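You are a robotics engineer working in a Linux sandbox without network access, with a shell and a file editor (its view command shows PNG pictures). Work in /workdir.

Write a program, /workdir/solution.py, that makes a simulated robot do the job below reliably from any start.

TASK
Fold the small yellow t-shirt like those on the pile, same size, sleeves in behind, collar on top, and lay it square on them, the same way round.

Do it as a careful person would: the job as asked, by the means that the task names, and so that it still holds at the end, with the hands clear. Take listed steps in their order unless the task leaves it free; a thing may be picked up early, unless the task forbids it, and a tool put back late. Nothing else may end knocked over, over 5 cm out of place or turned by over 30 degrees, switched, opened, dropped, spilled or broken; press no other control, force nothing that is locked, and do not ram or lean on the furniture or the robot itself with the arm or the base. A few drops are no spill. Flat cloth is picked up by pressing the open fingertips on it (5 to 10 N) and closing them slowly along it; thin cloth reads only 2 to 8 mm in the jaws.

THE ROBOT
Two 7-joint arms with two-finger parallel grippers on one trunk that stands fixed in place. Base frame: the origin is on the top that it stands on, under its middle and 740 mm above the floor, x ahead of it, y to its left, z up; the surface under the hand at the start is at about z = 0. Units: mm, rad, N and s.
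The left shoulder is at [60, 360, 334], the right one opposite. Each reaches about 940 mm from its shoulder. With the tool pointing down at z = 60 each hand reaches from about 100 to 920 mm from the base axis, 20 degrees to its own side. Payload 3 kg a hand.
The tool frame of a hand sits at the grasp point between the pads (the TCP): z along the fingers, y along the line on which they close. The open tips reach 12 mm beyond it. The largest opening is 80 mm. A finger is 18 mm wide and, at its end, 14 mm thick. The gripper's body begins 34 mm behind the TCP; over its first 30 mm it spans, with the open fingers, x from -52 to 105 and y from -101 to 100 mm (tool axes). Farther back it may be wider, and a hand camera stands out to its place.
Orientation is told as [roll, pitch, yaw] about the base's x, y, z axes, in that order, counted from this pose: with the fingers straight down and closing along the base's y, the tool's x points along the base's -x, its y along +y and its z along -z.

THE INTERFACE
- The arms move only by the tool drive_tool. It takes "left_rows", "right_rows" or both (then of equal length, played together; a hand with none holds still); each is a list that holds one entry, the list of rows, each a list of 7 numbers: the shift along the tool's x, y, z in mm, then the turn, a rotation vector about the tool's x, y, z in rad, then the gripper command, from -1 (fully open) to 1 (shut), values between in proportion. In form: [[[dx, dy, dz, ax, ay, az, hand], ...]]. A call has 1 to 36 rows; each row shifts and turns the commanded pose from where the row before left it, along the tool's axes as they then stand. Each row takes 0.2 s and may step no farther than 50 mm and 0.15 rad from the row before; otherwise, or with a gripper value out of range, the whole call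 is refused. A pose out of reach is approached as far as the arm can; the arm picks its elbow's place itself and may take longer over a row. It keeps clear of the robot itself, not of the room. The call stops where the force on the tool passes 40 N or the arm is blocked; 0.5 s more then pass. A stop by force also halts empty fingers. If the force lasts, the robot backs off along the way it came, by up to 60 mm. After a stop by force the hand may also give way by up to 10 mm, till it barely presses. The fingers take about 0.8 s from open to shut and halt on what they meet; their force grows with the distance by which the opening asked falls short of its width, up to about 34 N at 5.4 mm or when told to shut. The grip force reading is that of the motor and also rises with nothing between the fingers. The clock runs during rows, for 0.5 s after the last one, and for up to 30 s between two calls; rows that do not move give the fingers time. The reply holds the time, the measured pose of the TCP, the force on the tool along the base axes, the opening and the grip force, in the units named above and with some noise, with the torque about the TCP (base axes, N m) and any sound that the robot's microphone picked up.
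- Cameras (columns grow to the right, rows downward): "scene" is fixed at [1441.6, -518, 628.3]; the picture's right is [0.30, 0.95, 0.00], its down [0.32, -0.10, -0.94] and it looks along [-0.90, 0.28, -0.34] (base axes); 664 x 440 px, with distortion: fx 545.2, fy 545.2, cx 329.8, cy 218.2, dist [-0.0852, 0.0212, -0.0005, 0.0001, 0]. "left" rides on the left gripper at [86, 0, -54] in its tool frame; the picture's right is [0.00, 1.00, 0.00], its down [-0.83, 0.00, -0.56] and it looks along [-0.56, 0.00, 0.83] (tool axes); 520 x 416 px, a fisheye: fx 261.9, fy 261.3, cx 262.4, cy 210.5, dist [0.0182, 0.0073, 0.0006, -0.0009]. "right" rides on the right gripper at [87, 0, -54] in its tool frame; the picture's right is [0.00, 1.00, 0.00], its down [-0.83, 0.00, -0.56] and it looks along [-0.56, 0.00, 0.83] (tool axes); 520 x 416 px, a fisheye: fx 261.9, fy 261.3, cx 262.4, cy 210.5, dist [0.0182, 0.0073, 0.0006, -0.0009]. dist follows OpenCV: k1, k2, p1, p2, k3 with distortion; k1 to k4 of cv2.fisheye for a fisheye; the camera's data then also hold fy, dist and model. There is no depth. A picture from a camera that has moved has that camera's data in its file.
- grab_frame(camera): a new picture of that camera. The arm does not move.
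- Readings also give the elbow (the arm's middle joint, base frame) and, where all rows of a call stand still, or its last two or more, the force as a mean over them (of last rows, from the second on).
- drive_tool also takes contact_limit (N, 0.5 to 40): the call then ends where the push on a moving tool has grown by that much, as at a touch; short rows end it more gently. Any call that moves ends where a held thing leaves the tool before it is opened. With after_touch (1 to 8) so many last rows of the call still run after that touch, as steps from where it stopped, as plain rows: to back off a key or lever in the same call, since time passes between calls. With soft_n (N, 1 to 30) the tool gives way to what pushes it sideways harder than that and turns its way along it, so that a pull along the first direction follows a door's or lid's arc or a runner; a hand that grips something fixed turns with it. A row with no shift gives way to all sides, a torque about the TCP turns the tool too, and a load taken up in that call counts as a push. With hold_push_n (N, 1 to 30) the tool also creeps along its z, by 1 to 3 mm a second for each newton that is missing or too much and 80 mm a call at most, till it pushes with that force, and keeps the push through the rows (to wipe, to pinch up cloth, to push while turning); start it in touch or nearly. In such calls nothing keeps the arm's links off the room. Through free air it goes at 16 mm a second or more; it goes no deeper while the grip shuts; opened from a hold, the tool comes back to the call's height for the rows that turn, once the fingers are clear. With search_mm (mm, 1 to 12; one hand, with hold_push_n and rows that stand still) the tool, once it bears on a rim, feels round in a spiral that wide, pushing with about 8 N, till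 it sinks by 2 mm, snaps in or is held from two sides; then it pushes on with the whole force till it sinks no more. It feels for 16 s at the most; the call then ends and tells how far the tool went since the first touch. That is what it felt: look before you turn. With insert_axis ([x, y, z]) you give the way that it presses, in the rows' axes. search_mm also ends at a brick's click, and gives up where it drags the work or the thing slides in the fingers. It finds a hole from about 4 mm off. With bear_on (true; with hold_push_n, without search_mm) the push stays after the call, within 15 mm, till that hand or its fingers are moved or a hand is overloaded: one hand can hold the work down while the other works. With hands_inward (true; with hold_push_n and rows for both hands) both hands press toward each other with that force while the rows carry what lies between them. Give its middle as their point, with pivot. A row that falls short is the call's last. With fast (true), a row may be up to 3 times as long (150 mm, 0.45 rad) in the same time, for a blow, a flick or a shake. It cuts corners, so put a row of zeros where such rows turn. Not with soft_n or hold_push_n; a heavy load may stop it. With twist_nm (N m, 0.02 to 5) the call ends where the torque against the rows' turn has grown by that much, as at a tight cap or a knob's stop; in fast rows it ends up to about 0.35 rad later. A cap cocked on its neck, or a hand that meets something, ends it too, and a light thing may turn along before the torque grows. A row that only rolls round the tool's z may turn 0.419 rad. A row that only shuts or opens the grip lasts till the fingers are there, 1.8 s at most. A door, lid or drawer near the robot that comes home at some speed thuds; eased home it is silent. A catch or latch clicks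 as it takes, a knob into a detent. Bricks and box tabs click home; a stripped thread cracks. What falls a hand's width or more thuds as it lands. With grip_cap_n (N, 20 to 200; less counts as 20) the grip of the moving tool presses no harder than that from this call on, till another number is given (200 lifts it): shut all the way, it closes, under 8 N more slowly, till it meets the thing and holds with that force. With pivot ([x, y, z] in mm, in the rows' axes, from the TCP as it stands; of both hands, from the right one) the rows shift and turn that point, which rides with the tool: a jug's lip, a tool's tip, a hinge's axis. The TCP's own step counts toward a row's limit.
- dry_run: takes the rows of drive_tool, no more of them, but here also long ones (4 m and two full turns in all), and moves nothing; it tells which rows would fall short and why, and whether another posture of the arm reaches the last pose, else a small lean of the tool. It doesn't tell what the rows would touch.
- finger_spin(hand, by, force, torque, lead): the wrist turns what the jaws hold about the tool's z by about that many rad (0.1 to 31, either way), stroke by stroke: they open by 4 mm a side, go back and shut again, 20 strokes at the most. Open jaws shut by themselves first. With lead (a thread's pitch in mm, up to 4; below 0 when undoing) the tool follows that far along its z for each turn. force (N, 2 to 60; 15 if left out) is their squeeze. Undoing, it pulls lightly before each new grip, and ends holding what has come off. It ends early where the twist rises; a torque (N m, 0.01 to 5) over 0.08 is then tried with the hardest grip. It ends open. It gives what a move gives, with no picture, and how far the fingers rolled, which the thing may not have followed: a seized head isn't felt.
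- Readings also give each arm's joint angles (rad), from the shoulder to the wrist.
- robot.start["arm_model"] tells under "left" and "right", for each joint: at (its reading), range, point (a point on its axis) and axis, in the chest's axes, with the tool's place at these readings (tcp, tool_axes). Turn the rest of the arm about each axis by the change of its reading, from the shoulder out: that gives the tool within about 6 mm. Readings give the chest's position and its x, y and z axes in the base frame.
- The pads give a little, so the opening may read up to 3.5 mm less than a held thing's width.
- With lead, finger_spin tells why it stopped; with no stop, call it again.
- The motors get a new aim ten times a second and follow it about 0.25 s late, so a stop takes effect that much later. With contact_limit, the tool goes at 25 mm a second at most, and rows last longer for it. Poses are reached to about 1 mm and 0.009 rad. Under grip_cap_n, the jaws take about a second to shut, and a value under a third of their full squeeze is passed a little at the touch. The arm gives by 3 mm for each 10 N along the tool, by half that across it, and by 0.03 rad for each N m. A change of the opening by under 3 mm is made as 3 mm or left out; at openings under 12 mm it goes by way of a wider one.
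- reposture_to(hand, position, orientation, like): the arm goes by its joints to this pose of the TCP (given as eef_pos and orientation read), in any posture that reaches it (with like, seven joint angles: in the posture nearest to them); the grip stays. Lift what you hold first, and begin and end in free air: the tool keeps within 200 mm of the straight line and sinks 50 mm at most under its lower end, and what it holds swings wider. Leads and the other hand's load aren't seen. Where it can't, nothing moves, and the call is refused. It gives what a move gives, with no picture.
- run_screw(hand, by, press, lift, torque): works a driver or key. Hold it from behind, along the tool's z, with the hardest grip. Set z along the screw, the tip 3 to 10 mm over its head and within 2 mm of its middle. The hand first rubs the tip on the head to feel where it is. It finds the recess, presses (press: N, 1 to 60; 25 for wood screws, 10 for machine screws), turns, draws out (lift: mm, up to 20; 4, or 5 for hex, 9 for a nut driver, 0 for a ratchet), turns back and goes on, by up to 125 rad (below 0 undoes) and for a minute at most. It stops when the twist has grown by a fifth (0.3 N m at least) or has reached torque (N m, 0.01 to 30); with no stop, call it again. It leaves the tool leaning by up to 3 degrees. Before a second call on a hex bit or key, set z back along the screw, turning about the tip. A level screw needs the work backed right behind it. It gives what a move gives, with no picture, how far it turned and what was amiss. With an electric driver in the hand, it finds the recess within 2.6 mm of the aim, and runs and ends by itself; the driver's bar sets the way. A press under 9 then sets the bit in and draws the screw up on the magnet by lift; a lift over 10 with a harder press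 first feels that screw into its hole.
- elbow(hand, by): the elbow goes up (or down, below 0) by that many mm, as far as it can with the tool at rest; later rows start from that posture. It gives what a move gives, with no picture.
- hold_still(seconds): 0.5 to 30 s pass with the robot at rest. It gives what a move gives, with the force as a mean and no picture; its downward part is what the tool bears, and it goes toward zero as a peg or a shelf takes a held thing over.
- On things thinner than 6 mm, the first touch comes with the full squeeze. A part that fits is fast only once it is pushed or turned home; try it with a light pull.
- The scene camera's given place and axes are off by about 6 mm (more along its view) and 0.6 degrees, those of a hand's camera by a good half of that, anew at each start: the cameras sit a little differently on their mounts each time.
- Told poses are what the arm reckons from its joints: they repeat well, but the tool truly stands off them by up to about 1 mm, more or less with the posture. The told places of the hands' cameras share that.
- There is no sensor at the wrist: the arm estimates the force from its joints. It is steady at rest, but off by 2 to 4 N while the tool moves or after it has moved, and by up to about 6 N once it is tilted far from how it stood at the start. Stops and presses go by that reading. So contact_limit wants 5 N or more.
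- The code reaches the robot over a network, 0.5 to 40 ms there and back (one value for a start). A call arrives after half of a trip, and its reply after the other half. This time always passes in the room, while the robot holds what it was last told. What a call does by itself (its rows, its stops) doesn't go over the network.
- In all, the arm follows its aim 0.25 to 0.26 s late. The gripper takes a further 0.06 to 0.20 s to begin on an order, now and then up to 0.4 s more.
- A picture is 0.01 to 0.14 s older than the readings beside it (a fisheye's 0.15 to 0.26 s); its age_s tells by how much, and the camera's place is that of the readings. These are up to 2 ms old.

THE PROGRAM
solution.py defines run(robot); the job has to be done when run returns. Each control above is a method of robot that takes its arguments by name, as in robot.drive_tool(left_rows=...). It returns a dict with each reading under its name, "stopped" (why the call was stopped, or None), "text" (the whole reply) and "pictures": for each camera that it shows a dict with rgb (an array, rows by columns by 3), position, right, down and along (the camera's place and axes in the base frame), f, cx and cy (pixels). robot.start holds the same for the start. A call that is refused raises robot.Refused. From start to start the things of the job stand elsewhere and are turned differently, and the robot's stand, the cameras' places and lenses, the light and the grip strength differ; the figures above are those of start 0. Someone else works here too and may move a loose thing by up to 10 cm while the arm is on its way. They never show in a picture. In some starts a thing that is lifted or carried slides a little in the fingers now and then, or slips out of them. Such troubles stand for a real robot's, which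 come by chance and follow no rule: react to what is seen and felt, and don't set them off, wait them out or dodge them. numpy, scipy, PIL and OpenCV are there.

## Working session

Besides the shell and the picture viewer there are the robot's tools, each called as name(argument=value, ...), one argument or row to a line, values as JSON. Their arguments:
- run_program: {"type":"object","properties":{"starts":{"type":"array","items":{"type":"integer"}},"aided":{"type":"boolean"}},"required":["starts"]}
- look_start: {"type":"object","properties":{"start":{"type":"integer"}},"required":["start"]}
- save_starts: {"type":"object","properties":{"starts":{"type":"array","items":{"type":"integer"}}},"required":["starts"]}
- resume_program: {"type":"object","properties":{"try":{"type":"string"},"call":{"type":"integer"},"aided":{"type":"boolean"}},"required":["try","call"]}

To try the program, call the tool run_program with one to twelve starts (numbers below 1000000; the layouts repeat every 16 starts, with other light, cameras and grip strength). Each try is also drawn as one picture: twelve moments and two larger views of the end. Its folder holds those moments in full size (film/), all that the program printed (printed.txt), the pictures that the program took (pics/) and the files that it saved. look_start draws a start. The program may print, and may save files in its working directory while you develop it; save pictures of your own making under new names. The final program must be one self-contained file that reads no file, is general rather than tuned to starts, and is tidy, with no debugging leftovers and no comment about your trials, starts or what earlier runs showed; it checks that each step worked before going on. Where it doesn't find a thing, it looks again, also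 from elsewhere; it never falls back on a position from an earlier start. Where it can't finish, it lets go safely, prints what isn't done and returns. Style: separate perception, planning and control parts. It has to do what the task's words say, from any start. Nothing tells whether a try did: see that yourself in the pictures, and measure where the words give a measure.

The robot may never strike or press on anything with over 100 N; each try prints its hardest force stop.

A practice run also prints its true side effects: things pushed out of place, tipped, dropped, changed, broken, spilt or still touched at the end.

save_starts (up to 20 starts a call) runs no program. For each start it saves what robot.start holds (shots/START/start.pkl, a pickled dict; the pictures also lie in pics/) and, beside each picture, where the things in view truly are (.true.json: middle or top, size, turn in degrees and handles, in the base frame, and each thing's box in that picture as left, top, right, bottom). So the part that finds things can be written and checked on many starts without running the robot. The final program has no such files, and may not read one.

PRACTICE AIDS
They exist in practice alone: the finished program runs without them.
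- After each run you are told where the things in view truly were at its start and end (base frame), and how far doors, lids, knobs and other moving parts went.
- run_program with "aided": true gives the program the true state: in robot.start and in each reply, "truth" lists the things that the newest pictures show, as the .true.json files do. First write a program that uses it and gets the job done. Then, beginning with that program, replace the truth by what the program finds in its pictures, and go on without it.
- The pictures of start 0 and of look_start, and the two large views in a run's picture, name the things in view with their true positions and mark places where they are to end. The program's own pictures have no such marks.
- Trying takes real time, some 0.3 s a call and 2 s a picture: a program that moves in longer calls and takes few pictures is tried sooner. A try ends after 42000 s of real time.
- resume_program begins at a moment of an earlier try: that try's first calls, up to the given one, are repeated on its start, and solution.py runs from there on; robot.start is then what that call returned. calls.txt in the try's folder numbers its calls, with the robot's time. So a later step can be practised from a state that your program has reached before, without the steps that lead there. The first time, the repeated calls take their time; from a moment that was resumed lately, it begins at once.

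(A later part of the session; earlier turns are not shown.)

```bash
cd /workdir; cat dev/e13.py dev/e14.py dev/e15.py; cat sim/try.py
```

```text
def see(H, table, centre, tag):
    view = View(H.look(centre)); m = view.shirt(table); S = Shape(m, table.front); L = fit_shirt(S)
    LAST["snap"] = lambda marks=(): snap(view.rgb, tag + "_%d" % L.score, m, marks, truth(), [L.edge] if L.score > 0 else [])
    return view, S, L


def run(robot):
    sid = start_id(robot)
    var = [8, 15, 0, 2, 12, 4].index(sid)
    A = Arms(Spy(robot)); H = Handling(A)
    for h in HANDS:
        A.move({h: [way(at(A.pos(h), 400))]})
    A.travel("left", (400, 300, 440), 0, 0.3); A.travel("right", (400, -330, 440), 0, 0.3)
    A.grip(HANDS, PINCH_GAP)
    view = View([A.picture(h) for h in HANDS]); table = find_table(view)
    print("table", vars(table)); m = view.shirt(table); snap(view.rgb, "survey", m, corners=truth())
    centre = Shape(m).centre
    pile = PILES[sid]
    if var == 4:
        p = np.array(pile[:2], float) + [90, 0]
        print("white", H.pinch({"left": p}, {"left": 0.0}, 42)); show(A, "white")
        A.move({"left": [way(at(p, 130))]}); show(A, "white up"); A.picture("scene"); A.picture("left")
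        A.move({"left": [way(at(p, 62))]}); H.let_go(["left"])
    yw = 0 if pile[1] > 400 else -330
    held = []
    for n in range(5):
        try:
            view, S, L = see(H, table, (340, centre[1]), "p%d" % n)
            show(A, "look %d score %d flap %.2f" % (n, L.score, L.flap_share))
            span = None
            grips = H.within_reach(fold_line_pairs(L)) if L.score > 150 else None
            if grips:
                span = 368
            elif n == 0:
                T = truth(say=False); turn = angle_of(T[3, :2] - T[1, :2]) - angle_of([62, -102])
                want = [S.centre + turned(np.array(dict(A=(-100, -44), B=(-84, 72), C=(44, 108), D=(106, 36), F=(66, -110), G=(10, -104))[k], float), turn)
                        for k in ["FC", "FB", "GC", "AC", "FD", "GB"][var]]
                want = [S.edge[np.argmin(norm(S.edge - w))] for w in want]
                grips = H.within_reach([[w + 18 * S.inward(w) for w in want]] + opening_pairs(S, held))
            else:
                grips = H.within_reach(opening_pairs(S, held))
            LAST["snap"](list(grips.values()) if grips else [])
            if not grips:
                print("no grips"); return
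            H.pinch_pair(grips); show(A, "pinched span %s" % span)
            place = (430, 400 if span else 480)
            d = span or max(norm(grips["left"] - grips["right"]), PAIR_SPAN)
            if not H.holds(HANDS):
                d = 390
            H.lift(yw, d, place); show(A, "lifted")
            if not span:
                d = H.stretch(yw, d, place); show(A, "stretched %d" % d)
            truth(A, "scene")
            H.lay(yw, d, table.front, place[1] - 40); show(A, "laid")
            held = [A.pos(h)[:2] for h in HANDS]; centre = np.array([340, yw])
            H.let_go(HANDS, H.look_ways(centre))
        except Trouble as e:
            print("TROUBLE", e); show(A, "trouble")
            A.move({h: [way(at(A.pos(h), max(A.pos(h)[2], 200)))] for h in HANDS}, most=9)
            A.grip(HANDS, PINCH_GAP)
    see(H, table, centre, "end"); LAST["snap"]()


def see(H, table, centre, tag):
    view = View(H.look(centre)); m = view.shirt(table); S = Shape(m, table.front); L = fit_shirt(S)
    LAST["snap"] = lambda marks=(): snap(view.rgb, tag + "_%d" % L.score, None, marks, truth(), [L.edge] if L.score > 300 else [])
    return view, S, L


def arc(start, end, rise=0.85, low=16.0, high=28.0, count=6):
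    radius = norm(end - start) / 2
    return [way(at(start + (end - start) * (1 - np.cos(t)) / 2, low + (high - low) * t / np.pi + rise * radius * np.sin(t)))
            for t in np.linspace(0, np.pi, count + 1)[1:]]


def box(S, u):
    (_, _), (a, b), ang = cv2.minAreaRect(S.edge.astype(np.float32))
    ang = angle_of(u) + wrap(np.radians(ang) - angle_of(u), np.pi / 2); u = heading(ang); v = perp(u)
    U, V = np.percentile(S.edge @ u, [7, 93]), np.percentile(S.edge @ v, [12, 88])
    print("   box", np.ptp(U).round(), np.ptp(V).round(), "full", np.ptp(S.edge @ u).round(), np.ptp(S.edge @ v).round(), "angle", np.degrees(ang).round(1), "centre", (U.mean() * u + V.mean() * v).round())
    return u, v, U, V


def best_yaw(H, hand, p, closing, path):
    first = hand_yaw(hand, p, closing); out = []
    for yaw in (first, first + np.pi, first - np.pi):
        if abs(yaw - middle_yaw(hand, p)) < 2.7:
            rows, s = H.arms.plan({hand: H.approach({hand: p}, {hand: yaw})[hand] + [way(at(p, 24))] + path})
            out.append((s + len(rows[hand]) / 200, yaw))
    print("   yaws", np.round(out, 2).tolist())
    return min(out)[1]


def run(robot):
    A = Arms(Spy(robot)); H = Handling(A)
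    table = Table(FRONT, -786, 700); yw = -330; centre = (340, yw); pile = PILES[SID]
    for h in HANDS:
        A.aim[h] = A.aim[h]._replace(yaw=LAY_YAW[h] + wrap(A.aim[h].yaw - LAY_YAW[h]))
    if "A" in STAGES:
        view, S, L = see(H, table, centre, "preA")
        grips = H.within_reach(fold_line_pairs(L)); LAST["snap"](list(grips.values()))
        H.pinch_pair(grips); show(A, "pinched")
        H.lift(yw, 362, (430, 400)); show(A, "lifted"); A.picture("scene")
        H.lay(yw, 362, table.front, 370, table.front - 314); show(A, "laid")
        H.let_go(HANDS, H.look_ways(centre)); show(A, "A done")
    if "B" in STAGES:
        view, S, L = see(H, table, centre, "preB")
        side = 1 if (L.spread([100, 200]) - L.spread([0, 200]))[0] > 0 else -1
        v = unit(L.spread([100 * side, 200]) - L.spread([0, 200]))
        va = [(L.crease[0] - L.spread([0, u])) @ L.crease[1] for u in (0, 400)]
        print("crease A at", np.round(va))
        marks = [(137, 14), (182, 328)]
        pts = [L.spread([m[0] * side, m[1]]) for m in marks]
        ends = [p - v * 2 * (m[0] - 94) for p, m in zip(pts, marks)]
        k = int(pts[1][1] > pts[0][1])
        grips, ends = {"left": pts[k], "right": pts[1 - k]}, {"left": ends[k], "right": ends[1 - k]}
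        LAST["snap"](list(grips.values()) + list(ends.values()))
        yaws = {h: LAY_YAW[h] + wrap(angle_of(v), np.pi) for h in HANDS}
        H.pinch(grips, yaws); show(A, "pinched")
        H.move({h: arc(grips[h], ends[h]) for h in HANDS}, speed=130); show(A, "folded"); A.picture("scene")
        H.let_go(HANDS, H.look_ways(centre)); show(A, "B done")
    if "L" in STAGES:
        view, S, L = see(H, table, centre, "preL"); T = truth(say=False)
        u, v, U, V = box(S, unit(T[4, :2] - T[:2, :2].mean(0)))
        g = u * (U[0] + 14) + v * V.mean(); to = g + u * 2 * (np.ptp(U) - 221 - 14)
        LAST["snap"]([g, to])
        path = arc(g, to, 0.7, 16, 38)
        H.move({"left": [way((420, 50, 430))]})
        yaw = best_yaw(H, "right", g, u, path)
        H.pinch({"right": g}, {"right": yaw}); show(A, "pinched")
        H.move({"right": path[:3]}, speed=150); A.picture("scene")
        H.move({"right": path[3:]}, speed=150); show(A, "folded"); A.picture("scene")
        H.let_go(["right"], H.look_ways(centre)); show(A, "L done")
    if "C" in STAGES:
        view, S, L = see(H, table, centre, "preC"); T = truth(say=False)
        u, v, U, V = box(S, unit(T[4, :2] - S.centre))
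        g = u * (U[0] + 14) + v * V.mean(); LAST["snap"]([g])
        turn = np.radians(pile[2] - 90); axis = heading(turn); end = np.array(pile[:2]) - axis * 110
        yaw = angle_of(u) - np.pi / 2; yaw = -np.pi / 2 + wrap(yaw + np.pi / 2)
        H.move({"right": [way((330, -720, 400))]})
        H.pinch({"left": g}, {"left": yaw}, gap=50); show(A, "pinched")
        H.move({"left": [way(at(g + u * a, z)) for a, z in ((10, 80), (40, 160), (100, 240), (150, 310))]}, speed=150); show(A, "hung"); A.picture("scene"); A.picture("right")
        H.move({"left": [way(at(end + axis * 100, 320), yaw=turn - np.pi / 2, lean=(0.6, 0))]}); A.picture("scene")
        H.move({"left": [way(at(end + axis * s, z), lean=(0.9, 0)) for s, z in ((-30, 310), (-30, 268), (40, 215))]}, speed=150); A.picture("scene")
        H.move({"left": [way(at(end + axis * s, z), lean=(0.9, 0)) for s, z in ((130, 135), (185, 85), (210, 68))]}, speed=120); show(A, "put"); A.picture("scene")
        p = A.aim["left"].pos; z = A.aim["left"].frame[:, 2]
        H.move({"left": [way(gap=36, lean=(0.9, 0)), way(p - 40 * z, lean=(0.9, 0), speed=100), way(p - 60 * z + [0, 0, 80], lean=(0.6, 0)), way((pile[0] + 60, pile[1] - 86, 430))]}); show(A, "C done")
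        view = View([A.picture("left")], 55); A.picture("scene"); snap(view.rgb, "end", None, corners=truth())
        box(Shape(view.shirt(table)), axis); print("pile", pile)
    else:
        see(H, table, centre, "end"); LAST["snap"]()


SID, FRONT, STAGES = 12, 516, "ABLC"


def see(H, table, centre, tag, height=4.0):
    view = View(H.look(centre), height); m = view.shirt(table); S = Shape(m, table.front)
    LAST["snap"] = lambda marks=(): snap(view.rgb, tag, None, marks, truth())
    return view, S


def box(S, u):
    (_, _), (a, b), ang = cv2.minAreaRect(S.edge.astype(np.float32))
    ang = angle_of(u) + wrap(np.radians(ang) - angle_of(u), np.pi / 2); u = heading(ang); v = perp(u)
    U, V = np.percentile(S.edge @ u, [7, 93]), np.percentile(S.edge @ v, [12, 88])
    print("   box", np.ptp(U).round(), np.ptp(V).round(), "full", np.ptp(S.edge @ u).round(), np.ptp(S.edge @ v).round(), "angle", np.degrees(ang).round(1), "centre", (U.mean() * u + V.mean() * v).round())
    return u, v, U, V


def pair(path, span, speed=None, gap=None):
    """path: (xy, z, angle, tilt)"""
    more = dict(speed=speed) if speed else {}
    if gap: more["gap"] = gap
    return {h: [way(at(p + SIDE[h] * span / 2 * heading(a), z), yaw=a - np.pi * (h == "left"), lean=(SIDE[h] * t, -0.25), **more) for p, z, a, t in path] for h in HANDS}


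def press(H, force, gap, shift=np.zeros(2), still=2, steps=4):
    A = H.arms
    rows = {h: [A.aim[h]] * still + [A.aim[h]._replace(gap=gap * (1 - k), pos=A.aim[h].pos + at(shift * k, 0)) for k in np.r_[np.arange(1, steps + 1) / steps]] for h in HANDS}
    A.drive(rows, hold_push_n=force); show(A, "pressed")
    for _ in range(2):
        if max(A.width(h) for h in HANDS) > 9:
            A.grip(HANDS, SHUT); show(A, "again")


def go(H, ways, **o):
    print("   strain %.2f" % H.arms.plan(ways, level=o.get("level", 0))[1])
    H.move(ways, most=1.2, **o)


def leave(H, centre, back=np.zeros(2)):
    A = H.arms; aim = A.aim
    go(H, {h: [way(gap=40, lean=aim[h].lean), way(aim[h].pos + at(back, 35), speed=110, lean=aim[h].lean), way(aim[h].pos + at(back, 130), lean=(0, -.25))] for h in HANDS})


def run(robot):
    A = Arms(Spy(robot)); H = Handling(A)
    table = Table(FRONT, -786, 700); pile = PILES[SID]; Y = np.array([0, 1.])
    for h in HANDS:
        A.aim[h] = A.aim[h]._replace(yaw=LAY_YAW[h] + wrap(A.aim[h].yaw - LAY_YAW[h]))
    if "L" in STAGES:
        view, S = see(H, table, (340, -330), "preL"); u, v, U, V = box(S, Y); a = angle_of(u) + np.pi / 2
        g = u * (U[1] - 16) + v * V.mean(); span = min(np.ptp(V) - 36, 146); LAST["snap"]([g + v * span / 2, g - v * span / 2])
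        go(H, pair([(g, 200, a, 0), (g, 36, a, 0)], span + 10, gap=50), level=1)
        press(H, 10, 50)
        b = np.radians(172); u = heading(b - np.pi / 2); c = np.array([385, -110.])
        go(H, pair([(g + u * 15, 60, a, 0), ((g + c) / 2 + u * 25, 140, (a + b) / 2, 0), (c, 205, b, 0)], span, 130)); show(A, "top"); A.picture("scene")
        view = View([A.picture(h) for h in HANDS], 6); snap(view.rgb, "top", None, corners=truth())
        m = view.shirt(table); P = GRID[m & (abs((GRID - c) @ perp(u)) < 80)] @ u; end = np.percentile(P, .3); print("   end", end.round(), "hands", (c @ u).round())
        run_ = np.clip(c @ u - end - 22 - 16, 120, 230)
        go(H, pair([(c - u * run_ * s, z, b, 0) for s, z in ((.35, 165), (.7, 105), (.92, 58), (1, 38))], span, 130)); show(A, "folded"); A.picture("scene")
        leave(H, None)
    if "S" in STAGES:
        view, S = see(H, table, (340, -220), "preS", 14); A.picture("scene"); u, v, U, V = box(S, Y); a = angle_of(u) + np.pi / 2
        g = u * (U[1] - 14) + v * V.mean(); span = min(np.ptp(V) - 40, 146); LAST["snap"]([g + v * span / 2, g - v * span / 2])
        go(H, pair([(g, 200, a, 0), (g, 48, a, 0)], span + 12, gap=56), level=1)
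        press(H, 10, 56); A.picture("scene"); g = (A.pos("left") + A.pos("right"))[:2] / 2
        go(H, pair([(g - u * s, z, a, 0) for s, z in ((5, 70), (50, 170), (110, 260), (120, 320))], span, 140)); show(A, "hung"); A.picture("scene"); A.picture("right")
        turn = np.radians(pile[2]); f = heading(turn - np.pi / 2); c = np.array(pile[:2], float)
        go(H, pair([(np.array([330, -20.]), 330, np.pi / 2, 0)], span)); A.picture("scene")
        go(H, pair([(c - f * 40, 330, turn, .4), (c - f * 100, 300, turn, .7)], span, 120)); A.picture("scene"); A.picture("right")
        go(H, pair([(c + f * s, z, turn, .7) for s, z in ((-90, 270), (-50, 225), (0, 180))], span, 100)); A.picture("scene"); A.picture("right")
        go(H, pair([(c + f * s, z, turn, .7) for s, z in ((60, 120), (95, 80), (108, 68))], span, 100)); show(A, "put"); A.picture("scene")
        leave(H, None, f * 30)
        view, S = see(H, table, (380, c[1] - 60), "end", 55); A.picture("scene"); LAST["snap"](); box(S, f); print("pile", pile)


SID, FRONT, STAGES = 12, 516, "LS"
LAND, INWARD, TILT, FORCE, SHIFT = 0, 16, 0.12, 12, 10
"""The program on a stand-in robot with stand-in cloth. usage: try.py START [SEED]"""
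import pickle, sys, os, json, builtins, time
sys.path.insert(0, '/workdir/sim')
import cloth as K
from cloth import X, V, UV, KEYS
exec(open(os.environ.get('PROG', '/workdir/solution.py')).read())
exec(open('/workdir/dev/coll.py').read())
PILES = {0:(284,188,60),1:(324,456,86),2:(343,318,113),3:(261,118,115),4:(291,416,117),5:(259,178,71),6:(299,481,85),7:(342,236,83),8:(258,98,123),9:(316,295,64),10:(310,245,77),11:(349,407,86),12:(304,263,90),13:(333,419,66),14:(313,217,83),15:(238,542,98)}
say = builtins.print
class Fake:
    class Refused(Exception): pass
    def __init__(s, sid, seed):
        s.start = pickle.load(open(f'/workdir/shots/{sid}/start.pkl', 'rb')); s.st = dict(s.start); s.sid = sid; s.n = 0
        s.cmd = {h: (np.array(s.st[h + '_eef_pos']), rpy(*s.st[h + '_orientation'])) for h in HANDS}
        s.ch = {h: Chain(h, s.start['arm_model'][h], np.array([0, 0, 334.])) for h in HANDS}
        s.q = {h: np.array(s.st[h + '_joint angles']) for h in HANDS}
        s.rng = np.random.default_rng(seed); s.g = {h: K.Grip() for h in HANDS}; s.w = {h: 80. for h in HANDS}; s.w0 = dict(s.w); s.shut = {h: False for h in HANDS}
        s.edge, s.end = (464, -555) if sid in (6, 15) else (514, -750); s.pile = PILES[sid]
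        K.material(s.rng.uniform(17, 23), s.rng.uniform(.4, .7), s.rng.uniform(.5, .9))
        c = [t for t in json.load(open(f'/workdir/shots/{sid}/pics/000_scene.true.json'))['things'] if 'yellow' in t['name']][0]['centre']
        K.crumple(s.rng, (min(c[0], 330), min(c[1], s.pile[1] - 290)))
        K.set_boxes([((s.edge - 1000, 0, -20), (1000, 3000, 20), 0), ((s.pile[0], s.pile[1], 0), (114, 94, 42), np.radians(s.pile[2] - 90))])
        s.rays = {}; s.start['truth'] = s.truth(); s.frames = []; s.hist = {h: [s.cmd[h][0]] * 5 for h in HANDS}
    def truth(s):
        return [{'name': 'yellow', 'own_corners': X[KEYS[:4], :3].tolist(), 'neck': X[KEYS[4], :3].tolist(), 'lies_open': 0, 'top_z': float(X[:, 2].max())}]
    def on_pile(s, xy):
        l = turned(xy - np.array(s.pile[:2]), -np.radians(s.pile[2] - 90)); return (abs(l[..., 0]) < 114) & (abs(l[..., 1]) < 94), l
    def floor(s, p, R):
        return max(12 + 42 * s.on_pile(q)[0] + 3.6 / K.LAYERS * min(K.layers_at(q), 6 * K.LAYERS // 2) for q in (p[:2] + R[:2, 1] * 25, p[:2] - R[:2, 1] * 25))
    def out(s, tag, worst=None):
        s.n += 1; notes = []; pull = 0
        if all(len(g.idx) for g in s.g.values()):
            pull = max(0, norm(s.cmd['left'][0] - s.cmd['right'][0]) - norm(UV[s.g['left'].idx][:, None] - UV[s.g['right'].idx]).min() - 10) * 0.12
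        for h in HANDS:
            p, R = s.cmd[h]; x, f, pts, ax = (v[0] for v in s.ch[h].forward(s.q[h][None]))
            s.st.update({h + '_eef_pos': p.round(1).tolist(), h + '_orientation': Rotation.from_matrix(R @ DOWN).as_euler('xyz').tolist(), h + '_joint angles': s.q[h].tolist(), h + '_elbow': pts[3].round().tolist(),
                h + '_ft_force': (pull * unit(s.cmd[OTHER[h]][0] - p) + s.rng.normal(0, .5, 3)).round(1).tolist(), h + '_grip_width': max(s.w[h], s.g[h].layers * 4 / K.LAYERS)})
            if norm(x - p) > 10: notes.append('%s SHORT %d' % (h, norm(x - p)))
            if np.minimum(s.q[h] - s.ch[h].range[:, 0], s.ch[h].range[:, 1] - s.q[h]).min() < 0.02: notes.append('%s joints %s' % (h, s.q[h].round(2)))
        worst = worst or clearance(s.ch, s.q['left'], s.q['right'])
        if worst[0] < 12: notes.append('clear %d %s' % worst)
        if notes: say('call', s.n, tag, s.cmd['left'][0].round(), s.cmd['right'][0].round(), notes)
        return dict(s.st, text='')
    def tick(s, pose, gap):
        for h in HANDS:
            s.hist[h] = s.hist[h][1:] + [pose[h][0]]; p, R = np.mean(s.hist[h], 0), pose[h][1]
            if h in gap:
                if (gap[h] < 1 or gap[h] < s.w[h] - 3 and p[2] < s.floor(p, R) + 6) and not s.shut[h]:
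                    s.shut[h] = True; s.w0[h] = max(s.w[h], 5)
                    if p[2] < s.floor(p, R) + 6: s.g[h].take(p, R, s.w[h], (s.rng.choice(s.plies) if s.w[h] < 52 else 12) * K.LAYERS // 2)
                s.w[h] += np.clip(gap[h] - s.w[h], -4, 4)
                if gap[h] > s.w[h] + 1 and s.w[h] > 6: s.shut[h] = False; s.g[h].drop()
                if s.shut[h] and len(s.g[h].idx): s.g[h].shut(np.clip(1 - s.w[h] / s.w0[h], 0, 1))
            s.g[h].aim(p, R)
        if any(len(g.idx) for g in s.g.values()) or np.abs(V[:, :3]).max() > 12 and s.st['time_s'] < s.last + 2: K.advance(2)
        if any(len(g.idx) for g in s.g.values()): s.last = s.st['time_s']
        s.st['time_s'] += .04
    last = 0; plies = [2, 4, 4]
    def drive_tool(s, **kw):
        rows = {h: np.array(kw[h + '_rows'][0]) for h in HANDS if h + '_rows' in kw}; n = len(next(iter(rows.values()))); assert n <= 36
        if 'hold_push_n' in kw:
            for h in rows:
                p, R = s.cmd[h]; p = p + R[:, 2] * min((p[2] - s.floor(p, R)) / -R[2, 2], 80); s.cmd[h] = p, R; s.hist[h] = [p] * 5
            s.st['time_s'] += 1.5
        worst = (999, ''); big = 3 if kw.get('fast') else 1; s.st['stopped'] = None
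        for i in range(n):
            old = dict(s.cmd); gap = {h: 40 * (1 - rows[h][i][6]) for h in rows}
            for h in rows:
                p, R = s.cmd[h]; r = rows[h][i]
                assert norm(r[:3]) <= 50 * big and norm(r[3:6]) <= .15 * big
                p, R = p + R @ r[:3], R @ Rotation.from_rotvec(r[3:6]).as_matrix()
                if 'contact_limit' in kw and p[2] < s.floor(p, R): p[2] = s.floor(p, R); s.st['stopped'] = 'as was asked'
                s.cmd[h] = p, R; s.q[h] = s.ch[h].step(s.q[h][None], p, R[None])[0]
            for t in np.arange(1, 6) / 5:
                s.tick({h: (old[h][0] + (s.cmd[h][0] - old[h][0]) * t, old[h][1] @ Rotation.from_rotvec(t * turn_between(old[h][1], s.cmd[h][1])).as_matrix()) for h in HANDS}, gap)
            while all(norm(rows[h][i][:6]) < 1e-6 for h in rows) and any(abs(s.w[h] - gap[h]) > .1 for h in rows): s.tick(s.cmd, gap)
            worst = min(worst, clearance(s.ch, s.q['left'], s.q['right']))
            if s.st['stopped']: break
        for k in range(12): s.tick(s.cmd, gap)
        return s.out('drive', worst)
    def elbow(s, hand, by):
        q = s.q[hand].copy()
        for k in range(10):
            q[2] *= 0.6; q = s.ch[hand].step(q[None], s.cmd[hand][0], s.cmd[hand][1][None], held=[2])[0]
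        s.q[hand] = q; s.st['time_s'] += 1.5; s.st['stopped'] = None
        return s.out('elbow')
    def hold_still(s, **k): return s.out('still')
    def reposture_to(s, hand, position, orientation, like):
        s.cmd[hand] = np.array(position), rpy(*orientation); s.q[hand] = np.array(like); s.st['time_s'] += 2.5; s.st['stopped'] = None
        return s.out('reposture')
    def grab_frame(s, camera):
        if camera == 'scene': s.n += 1; return {'pictures': s.start['pictures'], 'truth': s.truth()}
        s.n += 1; d = dict(s.start['pictures'][camera]); p, R = s.cmd[camera]
        d.update(position=p + R @ [86, 0, -54], right=R[:, 1], down=R @ [-.83, 0, -.558], along=R @ [-.558, 0, .83], dist=[0, 0, 0, 0])
        if camera not in s.rays:
            u, v = np.meshgrid((np.arange(520) - d['cx']) / d['f'], (np.arange(416) - d['cy']) / d['fy']); t = np.hypot(u, v) + 1e-9
            s.rays[camera] = np.dstack([u / t * np.sin(t), v / t * np.sin(t), np.cos(t)])
        ray = s.rays[camera] @ np.array([d['right'], d['down'], d['along']]); o = d['position']
        hit = lambda z: o[:2] + ray[..., :2] * ((z - o[2]) / np.minimum(ray[..., 2:], -1e-3))
        im = np.zeros((416, 520, 3)); im[:] = (150, 125, 100); g = hit(0)
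        im[(g[..., 0] < s.edge) & (g[..., 1] > s.end) & (g[..., 1] < 850)] = (100, 125, 170)
        for z in (0, 10, 20, 30, 42):
            m, l = s.on_pile(hit(z)); im[m] = (130, 45, 40) if z < 21 else (205, 205, 200)
        im[m & (l[..., 0] > 30) & (abs(l[..., 1]) < 48 - (110 - l[..., 0]) * .4)] = (90, 140, 110)
        for h in HANDS: im[norm(g - SHOULDER[h][:2]) < 75] = 225
        col, row, _ = project(d, X[:, :3].astype(float)); dist = norm(X[:, :3] - o)
        m, c, _ = K.draw(np.column_stack([col, row, dist]), o, (416, 520)); im[m] = c
        d['rgb'] = np.clip(im + s.rng.normal(0, 2, im.shape), 0, 255).astype(np.uint8)
        return {'pictures': {camera: d}, 'truth': s.truth()}
sid = int(sys.argv[1]); seed = int(sys.argv[2]) if len(sys.argv) > 2 else 0
out = '/workdir/tmp/fake/f%d_start%d' % (seed, sid); os.system('rm -rf %s; mkdir -p %s' % (out, out)); os.chdir(out)
F = Fake(sid, seed); t0 = time.time()
if len(sys.argv) > 3: exec(sys.argv[3])
run(F); say('calls', F.n, 'time %.0f real %.0f' % (F.st['time_s'], time.time() - t0))
```

```bash
cd /workdir; cat dev/coll.py tmp/pu.py tmp/pt.py; cat dev/off.py dev/v2.py dev/sc.py dev/build.py; cat sim/acts.py; cat tmp/pre*.py; ls runs
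```

```text
def balls(C, hand, q):
    p, f, pts, ax = (v[0] for v in C.forward(np.array(q)[None]))
    S = SHOULDER[hand]
    def foot(i, j):   # point on axis i nearest to axis j
        A = np.array([ax[i], -ax[j]]).T; t = np.linalg.lstsq(A, pts[j] - pts[i], rcond=None)[0]; return pts[i] + t[0] * ax[i]
    up = foot(2, 3); el = foot(3, 2); fo = foot(4, 3); wr = foot(4, 5); j7 = foot(6, 5)
    out = []
    def seg(a, b, r, n, name): out.extend((a + (b - a) * t, r, name) for t in np.linspace(0, 1, n))
    seg(S * [1, 1, 0], S, 63, 9, 'base'); seg(S - 60 * ax[1], S + 60 * ax[1], 62, 3, 'shoulder'); seg(S, up, 62, 7, 'upper')
    seg(el - 45 * ax[3], el + 45 * ax[3], 60, 3, 'elbow'); seg(fo, wr, 60, 9, 'fore'); inw = ax[5] * (1 if hand == 'right' else -1); seg(wr - 10 * inw, wr + 75 * inw, 50, 3, 'wrist'); seg(wr + 80 * inw, wr + 60 * inw + 0.4 * (fo - wr), 38, 3, 'fore'); seg(wr, j7, 50, 2, 'wrist')
    seg(j7 - 35 * f[:, 2], p - 125 * f[:, 2], 48, 4, 'link7')
    seg(p - 68 * f[:, 2] - 72 * f[:, 1], p - 68 * f[:, 2] + 72 * f[:, 1], 34, 5, 'hand'); seg(p - 60 * f[:, 2] + 85 * f[:, 0], p - 60 * f[:, 2], 24, 3, 'cam'); seg(p, p - 30 * f[:, 2], 15, 2, 'finger')
    return np.array([o[0] for o in out]), np.array([o[1] for o in out]), [o[2] for o in out]
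def clearance(chain, ql, qr):
    a, ra, na = balls(chain['left'], 'left', ql); b, rb, nb = balls(chain['right'], 'right', qr)
    d = norm(a[:, None] - b[None]) - ra[:, None] - rb[None]; i, j = np.unravel_index(d.argmin(), d.shape)
    res = [(d[i, j], 'L' + na[i] + '-R' + nb[j])]
    for P, r, n, t in ((a, ra, na, 'L'), (b, rb, nb, 'R')):
        m = np.array([k in ('wrist', 'link7', 'hand', 'cam', 'finger') for k in n]); o = np.array([k in ('base', 'shoulder') for k in n])
        d = norm(P[m][:, None] - P[o][None]) - r[m][:, None] - r[o][None]; res.append((d.min(), t + 'own'))
        res.append(((norm(P[:, :2] - [-15, 0]) - r - np.where(P[:, 2] < 150, 45, 20)).min(), t + 'pole'))
    return min(res)
exec(open('/workdir/tmp/pr.py').read().split("def options")[0])
def opts(h,p,ang,z,c,offs,top=60):
    res=[]; f=heading(ang-np.pi/2); d=heading(ang)*SIDE[h]
    for off in offs:
      for cam in (1,-1):
        yaw=ang+off-np.pi*((h=='left')==(cam>0)); mid=middle_yaw(h,p); yaw=mid+wrap(yaw-mid)
        for lean in (-.3,0,.3,.6,.9,1.2):
          for t in (-.3,0,.25,.45,.65,.9,1.2):
            if np.hypot(lean,t)>1.45: continue
            R=Rotation.from_rotvec(np.cross([0,0,1],at(d*lean+f*t,0))).as_matrix()@rpy(yaw=yaw); pos=at(p,z)
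            cs=pos+np.vstack([HAND_BODY,HAND_BODY[:8]*[1,.5,1]])@R.T
            if (cs[:,2]-np.where((abs((cs[:,:2]-c)@f)<118)&(abs((cs[:,:2]-c)@d)<98),top,5)).min()<0: continue
            q=C[h].upright(pos,R,yaw); x,ff,pts,ax=C[h].forward(q[None])
            if norm(x[0]-pos)>4 or Rotation.from_matrix(ff[0].T@R).magnitude()>.03 or np.minimum(q-C[h].range[:,0],C[h].range[:,1]-q).min()<.04 or q[3]<.55 or pts[0,3,0]<-150: continue
            b,r,n=balls(C[h],h,q); m=np.array([k in ('wrist','link7','hand','cam','finger') for k in n]); o=np.array([k in ('base','shoulder') for k in n])
            own=min((norm(b[m][:,None]-b[o][None])-r[m][:,None]-r[o][None]).min(),(norm(b[:,:2]-[-15,0])-r-np.where(b[:,2]<150,45,20)).min())
            if own>5: res.append((cam,lean,t,b,r,own,off))
    return res
def best(c,s,ang,z,offs=(0,),cams=None,half=68):
    mid=c+heading(ang-np.pi/2)*s; d=heading(ang); Lo=opts('left',mid+d*half,ang,z,c,offs); Ro=opts('right',mid-d*half,ang,z,c,offs); top=(-99,'L%d R%d'%(len(Lo),len(Ro)))
    for l in Lo:
        for r in Ro:
            if cams and (l[0],r[0])!=cams: continue
            k=min((norm(l[3][:,None]-r[3][None])-l[4][:,None]-r[4][None]).min(),l[5],r[5]); k=min(k,40)-3*(abs(l[1])+abs(r[1])+abs(l[2])+abs(r[2]))
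            if k>top[0]: top=(k,' '.join('%s%.1f t%.2f y%.1f'%('oi'[e[0]<0],e[1],e[2],e[6]) for e in (l,r)))
    return '%3d %-33s'%top
if __name__=='__main__':
  for k in (14,12,2,4,13,1,6,15):
    x,y,a=PILES[k]; a=np.radians(a); c=np.array([x,y])
    builtins.print('%2d'%k,best(c,-76,a,85),'|',best(c,-76,a,110),'| v',best(c,-80,a,85,(np.pi/2,)),'| S3',best(c,-95,a,265),flush=True)
import sys; sys.argv=['x','0']
src=open('/workdir/sim/try.py').read(); exec(src[:src.index("sid = int(sys.argv[1])")])
os.chdir('/workdir/tmp'); Fake.tick=lambda s,p,g: None
F=Fake(0,0); A=Arms(F); H=Handling(A); N='gap post table limit stretch wall miss q3 q5'.split()
def report(ways,level=1):
    rows,s=A.plan(ways,level=level)
    S=np.array([[A.chains[h].strains(r.joints[None],r.pos,o)[1][0] for r,o in zip(rows[h],rows[OTHER[h]])] for h in HANDS]); j,i,k=np.unravel_index(S.argmax(),S.shape)
    c=min(clearance(A.chains,a.joints,b.joints) for a,b in zip(*rows.values()))
    return '%s%s@%d/%d %.1f c%d'%('lr'[j],N[k][:4],i,len(S[0]),s,c[0]),rows
if __name__=='__main__':
 for ang in (180,165,150):
  builtins.print('pair angle',ang)
  for x in (290,330,370):
    out=[]
    for y in (-380,-340,-300,-250,-130,-40):
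        g=np.array([x,y]); a=np.radians(ang)
        for h in HANDS: A.travel(h,H.look_ways((340,-200))[h][0]['pos'],LAY_YAW[h],.1)
        out.append('%4d '%y+report(pair([(g+[0,30],200,a,0),(g,40,a,0),(g,22,a,0)],138))[0])
    builtins.print(x,' |'.join(out))
exec(open('/workdir/dev/tools.py').read()); ld=load; sh=sheet
for f in sorted(glob.glob('/workdir/src/[1-3]*.py')): exec(open(f).read())
def looks(run):
    """pairs of hand pictures taken one after the other"""
    fs=[f for f in sorted(glob.glob(run+'/pics/*_left.png')) if not os.path.basename(f).startswith('000')]; out=[]
    for f in fs:
        n=int(os.path.basename(f)[:3]); g=run+'/pics/%03d_right.png'%(n+1)
        if os.path.exists(g): out.append((n,[ld(f),ld(g)]))
    return out
import sys,glob,os,cv2,numpy as np
# usage: v2.py RUNDIRGLOB scale cols [first last]
fs=sum([sorted(glob.glob(d+'/v[0-9]*.png')) for g in sys.argv[1].split(',') for d in sorted(glob.glob(('/workdir/tmp/fake/' if g[0]=='f' else '/workdir/runs/')+g+'*'))],[])
sc=float(sys.argv[2]); cols=int(sys.argv[3]); lo,hi=(int(sys.argv[4]),int(sys.argv[5])) if len(sys.argv)>5 else (0,99); W=int(os.environ.get('W',280)); ims=[]
for f in fs:
    if not lo<=int(os.path.basename(f)[1:3])<=hi: continue
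    im=cv2.imread(f); b,g,r=np.moveaxis(im.astype(float),2,0); m=((g-b)/(g+b+8)>.22)&(r>g); m[285:]=0
    c=int(np.clip(np.percentile(np.nonzero(m)[1],[1,99]).mean() if m.any() else 400,W//2,im.shape[1]-W//2))
    im=cv2.resize(im[65:290,c-W//2:c+W//2],None,fx=sc,fy=sc,interpolation=cv2.INTER_CUBIC if sc>1 else cv2.INTER_AREA)
    cv2.putText(im,f.split('/')[-2].replace('_start',':')+' '+os.path.basename(f)[1:-4],(3,13),0,.45,(0,0,255),1); ims.append(im)
ims+=[ims[0]*0]*(-len(ims)%cols)
cv2.imwrite('/workdir/tmp/a.png',np.vstack([np.hstack(ims[k:k+cols]) for k in range(0,len(ims),cols)]))
import sys,cv2,json,glob,numpy as np
# usage: sc.py RUNDIR cols halfwidth_mm  N:x,y,z ...
d=glob.glob('/workdir/runs/'+sys.argv[1]+'*')[0]+'/pics/'; cols=int(sys.argv[2]); half=float(sys.argv[3]); ims=[]
for a in sys.argv[4:]:
    n,p=a.split(':'); f=glob.glob(d+'%03d_*.json'%int(n))[0]; c=json.load(open(f)); im=cv2.imread(f[:-4]+'png')
    r=np.array(eval(p),float)-c['position']; x,y,z=(r@c[k] for k in ('right','down','along'))
    s=1/z if 'scene' in f else np.arctan2(np.hypot(x,y),z)/np.hypot(x,y)
    u,v=x*s*c['f']+c['cx'],y*s*c['f']+c['cy']; k=190/(half*c['f']/np.linalg.norm(r))
    im=cv2.warpAffine(im,np.array([[k,0,190-k*u],[0,k,150-k*v]]),(380,300),flags=cv2.INTER_CUBIC); cv2.putText(im,n,(3,13),0,.45,(0,0,255),1); ims.append(im)
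ims+=[ims[0]*0]*(-len(ims)%cols)
cv2.imwrite('/workdir/tmp/a.png',np.vstack([np.hstack(ims[k:k+cols]) for k in range(0,len(ims),cols)]))
import sys, json, pickle
model = json.dumps(pickle.load(open('/workdir/shots/0/start.pkl', 'rb'))['arm_model'])
open('/workdir/solution.py', 'w').write(''.join(open(f).read() for f in sys.argv[1:]).replace('MODELHERE', model))
compile(open('/workdir/solution.py').read(), 's', 'exec')
"""Actions without arms."""
import numpy as np, cv2, sys, time
from scipy import ndimage
import cloth as K
from cloth import X, V, UV, KEYS
exec(open('/workdir/src/10_geometry.py').read()); exec(open('/workdir/dev/cam.py').read()); exec(open('/workdir/src/25_pattern.py').read())
G = {h: K.Grip() for h in HANDS}; POSE = {h: np.array([300., 0, 300, 0]) for h in HANDS}
RNG = np.random.default_rng(0); SHOTS = []


def reset(seed, edge=500, vary=True):
    global RNG
    RNG = np.random.default_rng(seed)
    for g in G.values(): g.drop()
    K.set_boxes([((0, 0, -500), (3000, 3000, 500), 0)])
    if vary: K.material(RNG.uniform(15, 24), RNG.uniform(.35, .8), RNG.uniform(.5, .9))
    K.crumple(RNG)
    K.set_boxes([((edge - 1000, 0, -20), (1000, 3000, 20), 0)])


def settle(most=1.2):
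    for k in range(int(most / .1)):
        K.advance(5)
        if k and np.abs(V[:, :3]).max() < 25: break


def move(ways, speed=240.):
    """ways: hand -> list of (x, y, z[, yaw])"""
    track = {h: [POSE[h]] for h in ways}
    for pts in zip(*ways.values()):
        goal = {h: np.r_[p, track[h][-1][len(p):]] for h, p in zip(ways, pts)}
        n = max(1, int(np.ceil(max(max(norm(goal[h][:3] - track[h][-1][:3]) / speed, abs(goal[h][3] - track[h][-1][3]) / .68) for h in ways) / .04)))
        for h in ways: track[h] += list(np.linspace(track[h][-1], goal[h], n + 1)[1:])
    for h in ways:
        t = np.array([track[h][0]] * 3 + track[h] + [track[h][-1]] * 10); track[h] = ndimage.uniform_filter1d(t, 6, axis=0, mode='nearest')
    for row in zip(*track.values()):
        for h, p in zip(ways, row): POSE[h] = p; G[h].aim(p[:3], rpy(0, 0, p[3]))
        K.advance(2)


def pinch(grabs, gap=44, most=None):
    for h, (p, yaw) in grabs.items():
        n = K.layers_at(p) * 2 // K.LAYERS; floor = 0
        POSE[h] = np.array([p[0], p[1], 12 + min(n, 6) * 1.8 + floor, yaw])
        G[h].take(POSE[h][:3], rpy(0, 0, yaw), gap, (most or RNG.choice([2, 4, 4])) * K.LAYERS // 2)
    for s in np.linspace(0, 1, 9)[1:]:
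        for h in grabs: G[h].shut(s); G[h].aim(POSE[h][:3], rpy(0, 0, POSE[h][3]))
        K.advance(2)
    return all(len(G[h].idx) for h in grabs)


def release(*hands):
    for h in hands: G[h].drop()
    settle()


def picture():
    x = X[:, :3].astype(float); shape = (int((BOX[1] - BOX[0]) / RES), int((BOX[3] - BOX[2]) / RES))
    scr = np.column_stack([to_cell(x[:, :2])[:, ::-1], 2000 - x[:, 2]])
    m, col, _ = K.draw(scr, np.array([0, 0, 1e5]), shape)
    im = np.zeros(shape + (3,), np.uint8); im[:] = (100, 125, 170); im[m] = col
    return im, ndimage.binary_fill_holes(m)


def shot(tag, view=0, marks=()):
    im = K.top_view(size=640, view=view); c = (X[:, :2].min(0) + X[:, :2].max(0)) / 2
    for p in marks: cv2.circle(im, tuple(int(v) for v in ((np.array(p[:2]) - c) / 2 + 160)[::-1]), 4, (255, 0, 0), 2)
    SHOTS.append((im, tag))


def show(cols, scale=.62):
    K.sheet([s[0] for s in SHOTS], cols, [s[1] for s in SHOTS], scale)


def cover():
    return picture()[1].sum() * RES ** 2 / (2 * cv2.contourArea(np.array(K.HALF, np.float32)))


def held(h):
    w = G[h].where()
    return None if w is None else np.round(w).astype(int).tolist()


def taut(a='left', b='right'):
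    """how far apart the hands can be"""
    return norm(UV[G[a].idx][:, None] - UV[G[b].idx]).min() + 14


def farthest(m, p):
    c = outline(m); return c[np.argmax(norm(c - np.array(p[:2])))]


def grab(m, p, along=0):
    u = inward(m, p)
    return (p + u * 10, angle_of(u) - np.pi / 2) if along else (p + u * 20, angle_of(u))


def corner(k):
    return X[KEYS[k], :3].astype(float)


def where(v, u):
    k = np.argsort(norm(UV - [v, u]) + 100 * (K.SIDE < 0))[:6]
    A = np.linalg.lstsq(np.c_[UV[k], np.ones(6)], X[k, :3], rcond=None)[0]
    return (np.r_[v, u, 1] @ A)[:2]


def arc(g, to, rise=0.85, z0=16, z1=28, n=6):
    r = norm(to - g) / 2
    return [at(g + (to - g) * (1 - np.cos(t)) / 2, z0 + (z1 - z0) * t / np.pi + rise * r * np.sin(t)) for t in np.linspace(0, np.pi, n + 1)[1:]]


def measure():
    m = picture()[1]; pts = to_mm(np.argwhere(m)).astype(np.float32)
    (cx, cy), (a, b), ang = cv2.minAreaRect(pts)
    return '%dx%d f%.2f z%d' % (min(a, b), max(a, b), m.sum() * RES ** 2 / ((a + 2) * (b + 2)), X[:, 2].max())


def save():
    return X.copy()


def restore(s):
    for g in G.values(): g.drop()
    K.place(s[:, :3])


def shake(hands, step, times=4, fast=3):
    """rows of 0.2 s to and fro, followed with lag"""
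    base = {h: POSE[h].copy() for h in hands}
    t = np.r_[0, np.tile([1, 0], times), 0, 0, 0]; t = np.interp(np.arange(0, len(t) - 1, .1), np.arange(len(t)), t)
    for k in range(2): t = ndimage.uniform_filter1d(t, 5, mode='nearest')
    for s in t:
        for h in hands: G[h].aim(base[h][:3] + s * np.array(step), rpy(0, 0, base[h][3]))
        K.advance(1)


def front_area():
    x = X[:, :3].astype(float); scr = np.column_stack([(x[:, 1] - x[:, 1].min()) / 2 + 3, (x[:, 2].max() - x[:, 2]) / 2 + 3, 2000 - x[:, 0]])
    return K.draw(scr, np.array([1e5, 0, 0]), (300, 300))[0].sum() * 4 / SHIRT.area


def name(h):
    if not len(G[h].idx): return 'none'
    uv = UV[G[h].idx]
    if norm(uv - uv.mean(0)).max() > 48: return 'dirty'
    v, u = uv.mean(0); s = '+' if v > 0 else '-'; v = abs(v)
    return ('H' + s if u < 45 and v > 100 else 'hem' if u < 45 else 'S' + s if v > 185 else 'sh' + s if u > 320 and v > 95 else 'N' + s if u > 360 else 'side' if v > 120 else 'mid')
K.flat(np.array([290.,-330]),np.pi/2+.05,1); X[:,0]=np.maximum(X[:,0],X[:,0]); K.advance(10)
for h in HANDS:
    F.reposture_to(h,[340,-330+130*SIDE[h],430],[0,0,LAY_YAW[h]],F.ch[h].upright(np.array([340,-330+130*SIDE[h],430.]),rpy(0,0,LAY_YAW[h]),LAY_YAW[h])); F.start.update(F.st)
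import t5, acts
t5.strip((10,.4,.9)); X[:,0]+=296-(X[:,0].min()+X[:,0].max())/2; X[:,1]+=-128-X[:,1].max(); K.place(X[:,:3].copy())
K.set_boxes([((F.edge - 1000, 0, -20), (1000, 3000, 20), 0), ((F.pile[0], F.pile[1], 0), (114, 94, 42), np.radians(F.pile[2] - 90))])
for h in HANDS:
    F.reposture_to(h,[340,-330+130*SIDE[h],430],[0,0,LAY_YAW[h]],F.ch[h].upright(np.array([340,-330+130*SIDE[h],430.]),rpy(0,0,LAY_YAW[h]),LAY_YAW[h])); F.start.update(F.st)
F.plies=[4]
exec(open('/workdir/tmp/pre2.py').read())
script=[(-546,-128,296,92.7),(-330,-110,365,82)]
def box(S,u):
    if not script: return
    a,b,x,ang=script.pop(0); u=heading(np.radians(ang)); v=perp(u); c=np.array([x,(a+b)/2]); return u,v,c@u+np.array([-1,1])*(b-a)/2,c@v+np.array([-87,87])
002_start0
003_start0
004_start1
004_start2
004_start3
004_start4
004_start5
004_start6
004_start7
004_start8
005_start0
005_start10
005_start11
005_start12
005_start13
005_start14
005_start15
005_start9
006_start0
007_start0
007_start10
007_start12
007_start2
007_start7
007_start9
008_start1
008_start11
008_start15
008_start6
009_start1
009_start11
009_start13
009_start15
009_start4
009_start6
010_start13
011_start13
012_start15
013_start13
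014_start0
014_start15
014_start2
014_start3
014_start6
014_start8
015_start0
015_start12
015_start15
015_start2
015_start4
015_start8
016_start0
016_start12
016_start15
016_start2
016_start4
016_start8
017_start12
018_start12
019_start12
020_start12
```

View /workdir/start0/pics/000_scene.png

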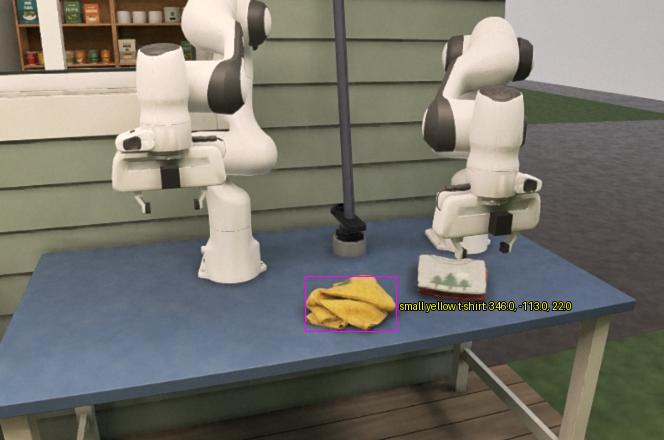

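```bash
cd /workdir; cat runs/017_start12/log.txt | cut -c1-220; ls runs/017_start12 runs/016_start12; python3 dev/v2.py 016_start12,017 1.0 5
```

```text
   truth [[366, -113, 2], [208, -128, 7], [308, -459, 15], [447, -452, 6]] neck [216, -538, 6] open 0.68 top 26.0
pinched #6 t=150.8 real=1169 l: [332, -137, 15] F[-0.3, -0.9, 1.8] w3.4 r: [338, -499, 16] F[-2.8, -1.4, 3.2] w3.4
lifted #7 t=153.4 real=1189 l: [430, -149, 401] F[-1.1, -0.3, -0.3] w3.4 r: [430, -511, 400] F[-0.2, 1.1, -2.8] w3.4
laid #9 t=158.7 real=1228 l: [202, -148, 24] F[0.0, 0.2, 0.3] w3.4 r: [202, -510, 24] F[0.4, 0.2, 0.6] w3.4
A done #10 t=162.6 real=1237 l: [339, -200, 430] F[-0.3, -1.7, 0.9] w43.3 r: [339, -460, 429] F[-0.3, -1.1, -1.5] w43.3
crease A at [104. 114.]
   truth [[227, -126, 8], [436, -126, 2], [534, -449, 8], [299, -466, 10]] neck [298, -551, 2] open 0.79 top 22.0
pinched #16 t=175.0 real=1358 l: [426, -144, 15] F[-0.4, 0.1, 2.1] w4.4 r: [482, -456, 15] F[-1.3, 1.4, 2.0] w3.2
folded #17 t=178.0 real=1400 l: [340, -146, 29] F[0.7, 0.5, 0.6] w4.2 r: [305, -462, 27] F[0.3, -3.1, 0.3] w3.0
B done #19 t=181.7 real=1422 l: [340, -200, 430] F[-0.1, -0.8, -0.5] w44.3 r: [339, -459, 429] F[-0.1, -0.2, 0.1] w44.1
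   box 418.0 173.0 full 428.0 176.0 angle -87.3 centre [ 296. -337.]
   truth [[239, -128, 8], [338, -126, 12], [352, -454, 18], [327, -464, 7]] neck [333, -547, 2] open 0.51 top 37.0
   yaws [[0.45, 0.05], [0.26, 3.19]]
pinched #25 t=196.2 real=1516 l: [420, 50, 430] F[0.1, -1.3, 0.0] w44.3 r: [288, -141, 17] F[1.3, -0.6, 3.8] w4.0
folded #28 t=201.2 real=1584 l: [420, 50, 430] F[0.1, -1.5, 0.2] w44.3 r: [303, -508, 35] F[1.3, -1.6, -1.2] w4.0
L done #30 t=205.8 real=1620 l: [420, 50, 430] F[0.5, -0.9, 0.8] w44.3 r: [339, -464, 427] F[0.4, -0.6, -0.8] w44.1
   box 198.0 179.0 full 205.0 181.0 angle -87.8 centre [ 299. -438.]
   truth [[291, -484, 27], [326, -505, 57], [348, -451, 11], [325, -452, 7]] neck [330, -534, 2] open 0.26 top 57.0
pinched #37 t=218.3 real=1738 l: [297, -351, 22] F[0.1, 0.0, 1.4] w3.0 r: [328, -724, 395] F[1.2, -1.1, -1.6] w44.1
hung #38 t=221.2 real=1794 l: [301, -504, 307] F[-1.9, 0.7, 1.6] w3.0 r: [328, -724, 395] F[1.3, -0.9, -1.6] w44.1
put #45 t=230.5 real=2001 l: [406, 264, 74] F[-1.4, -0.9, 2.7] w2.9 r: [328, -724, 395] F[0.4, -3.0, -2.5] w44.1
C done #47 t=233.8 real=2079 l: [365, 174, 434] F[0.9, -0.1, 0.3] w35.9 r: [328, -724, 395] F[0.1, -2.0, -3.1] w44.1
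   truth [[199, 233, 43], [242, 260, 45], [192, 326, 38], [238, 273, 72]] neck [230, 265, 47] open 0.24 top 94.0
   box 235.0 168.0 full 248.0 181.0 angle 6.9 centre [282. 266.]
pile (304, 263, 90)
runs/016_start12:
calls.txt
film
film.png
log.txt
pics
printed.txt
solution.py
v01_survey.png
v02_p0_-536.png
v03_p1_-559.png
v04_p2_-235.png
v05_p3_406.png
v06_p4_751.png
v07_end_614.png

runs/017_start12:
calls.txt
film
film.png
log.txt
pics
printed.txt
solution.py
v01_preA_588.png
v02_preB_703.png
v03_preL_332.png
v04_preC_-291.png
v05_end.png
```

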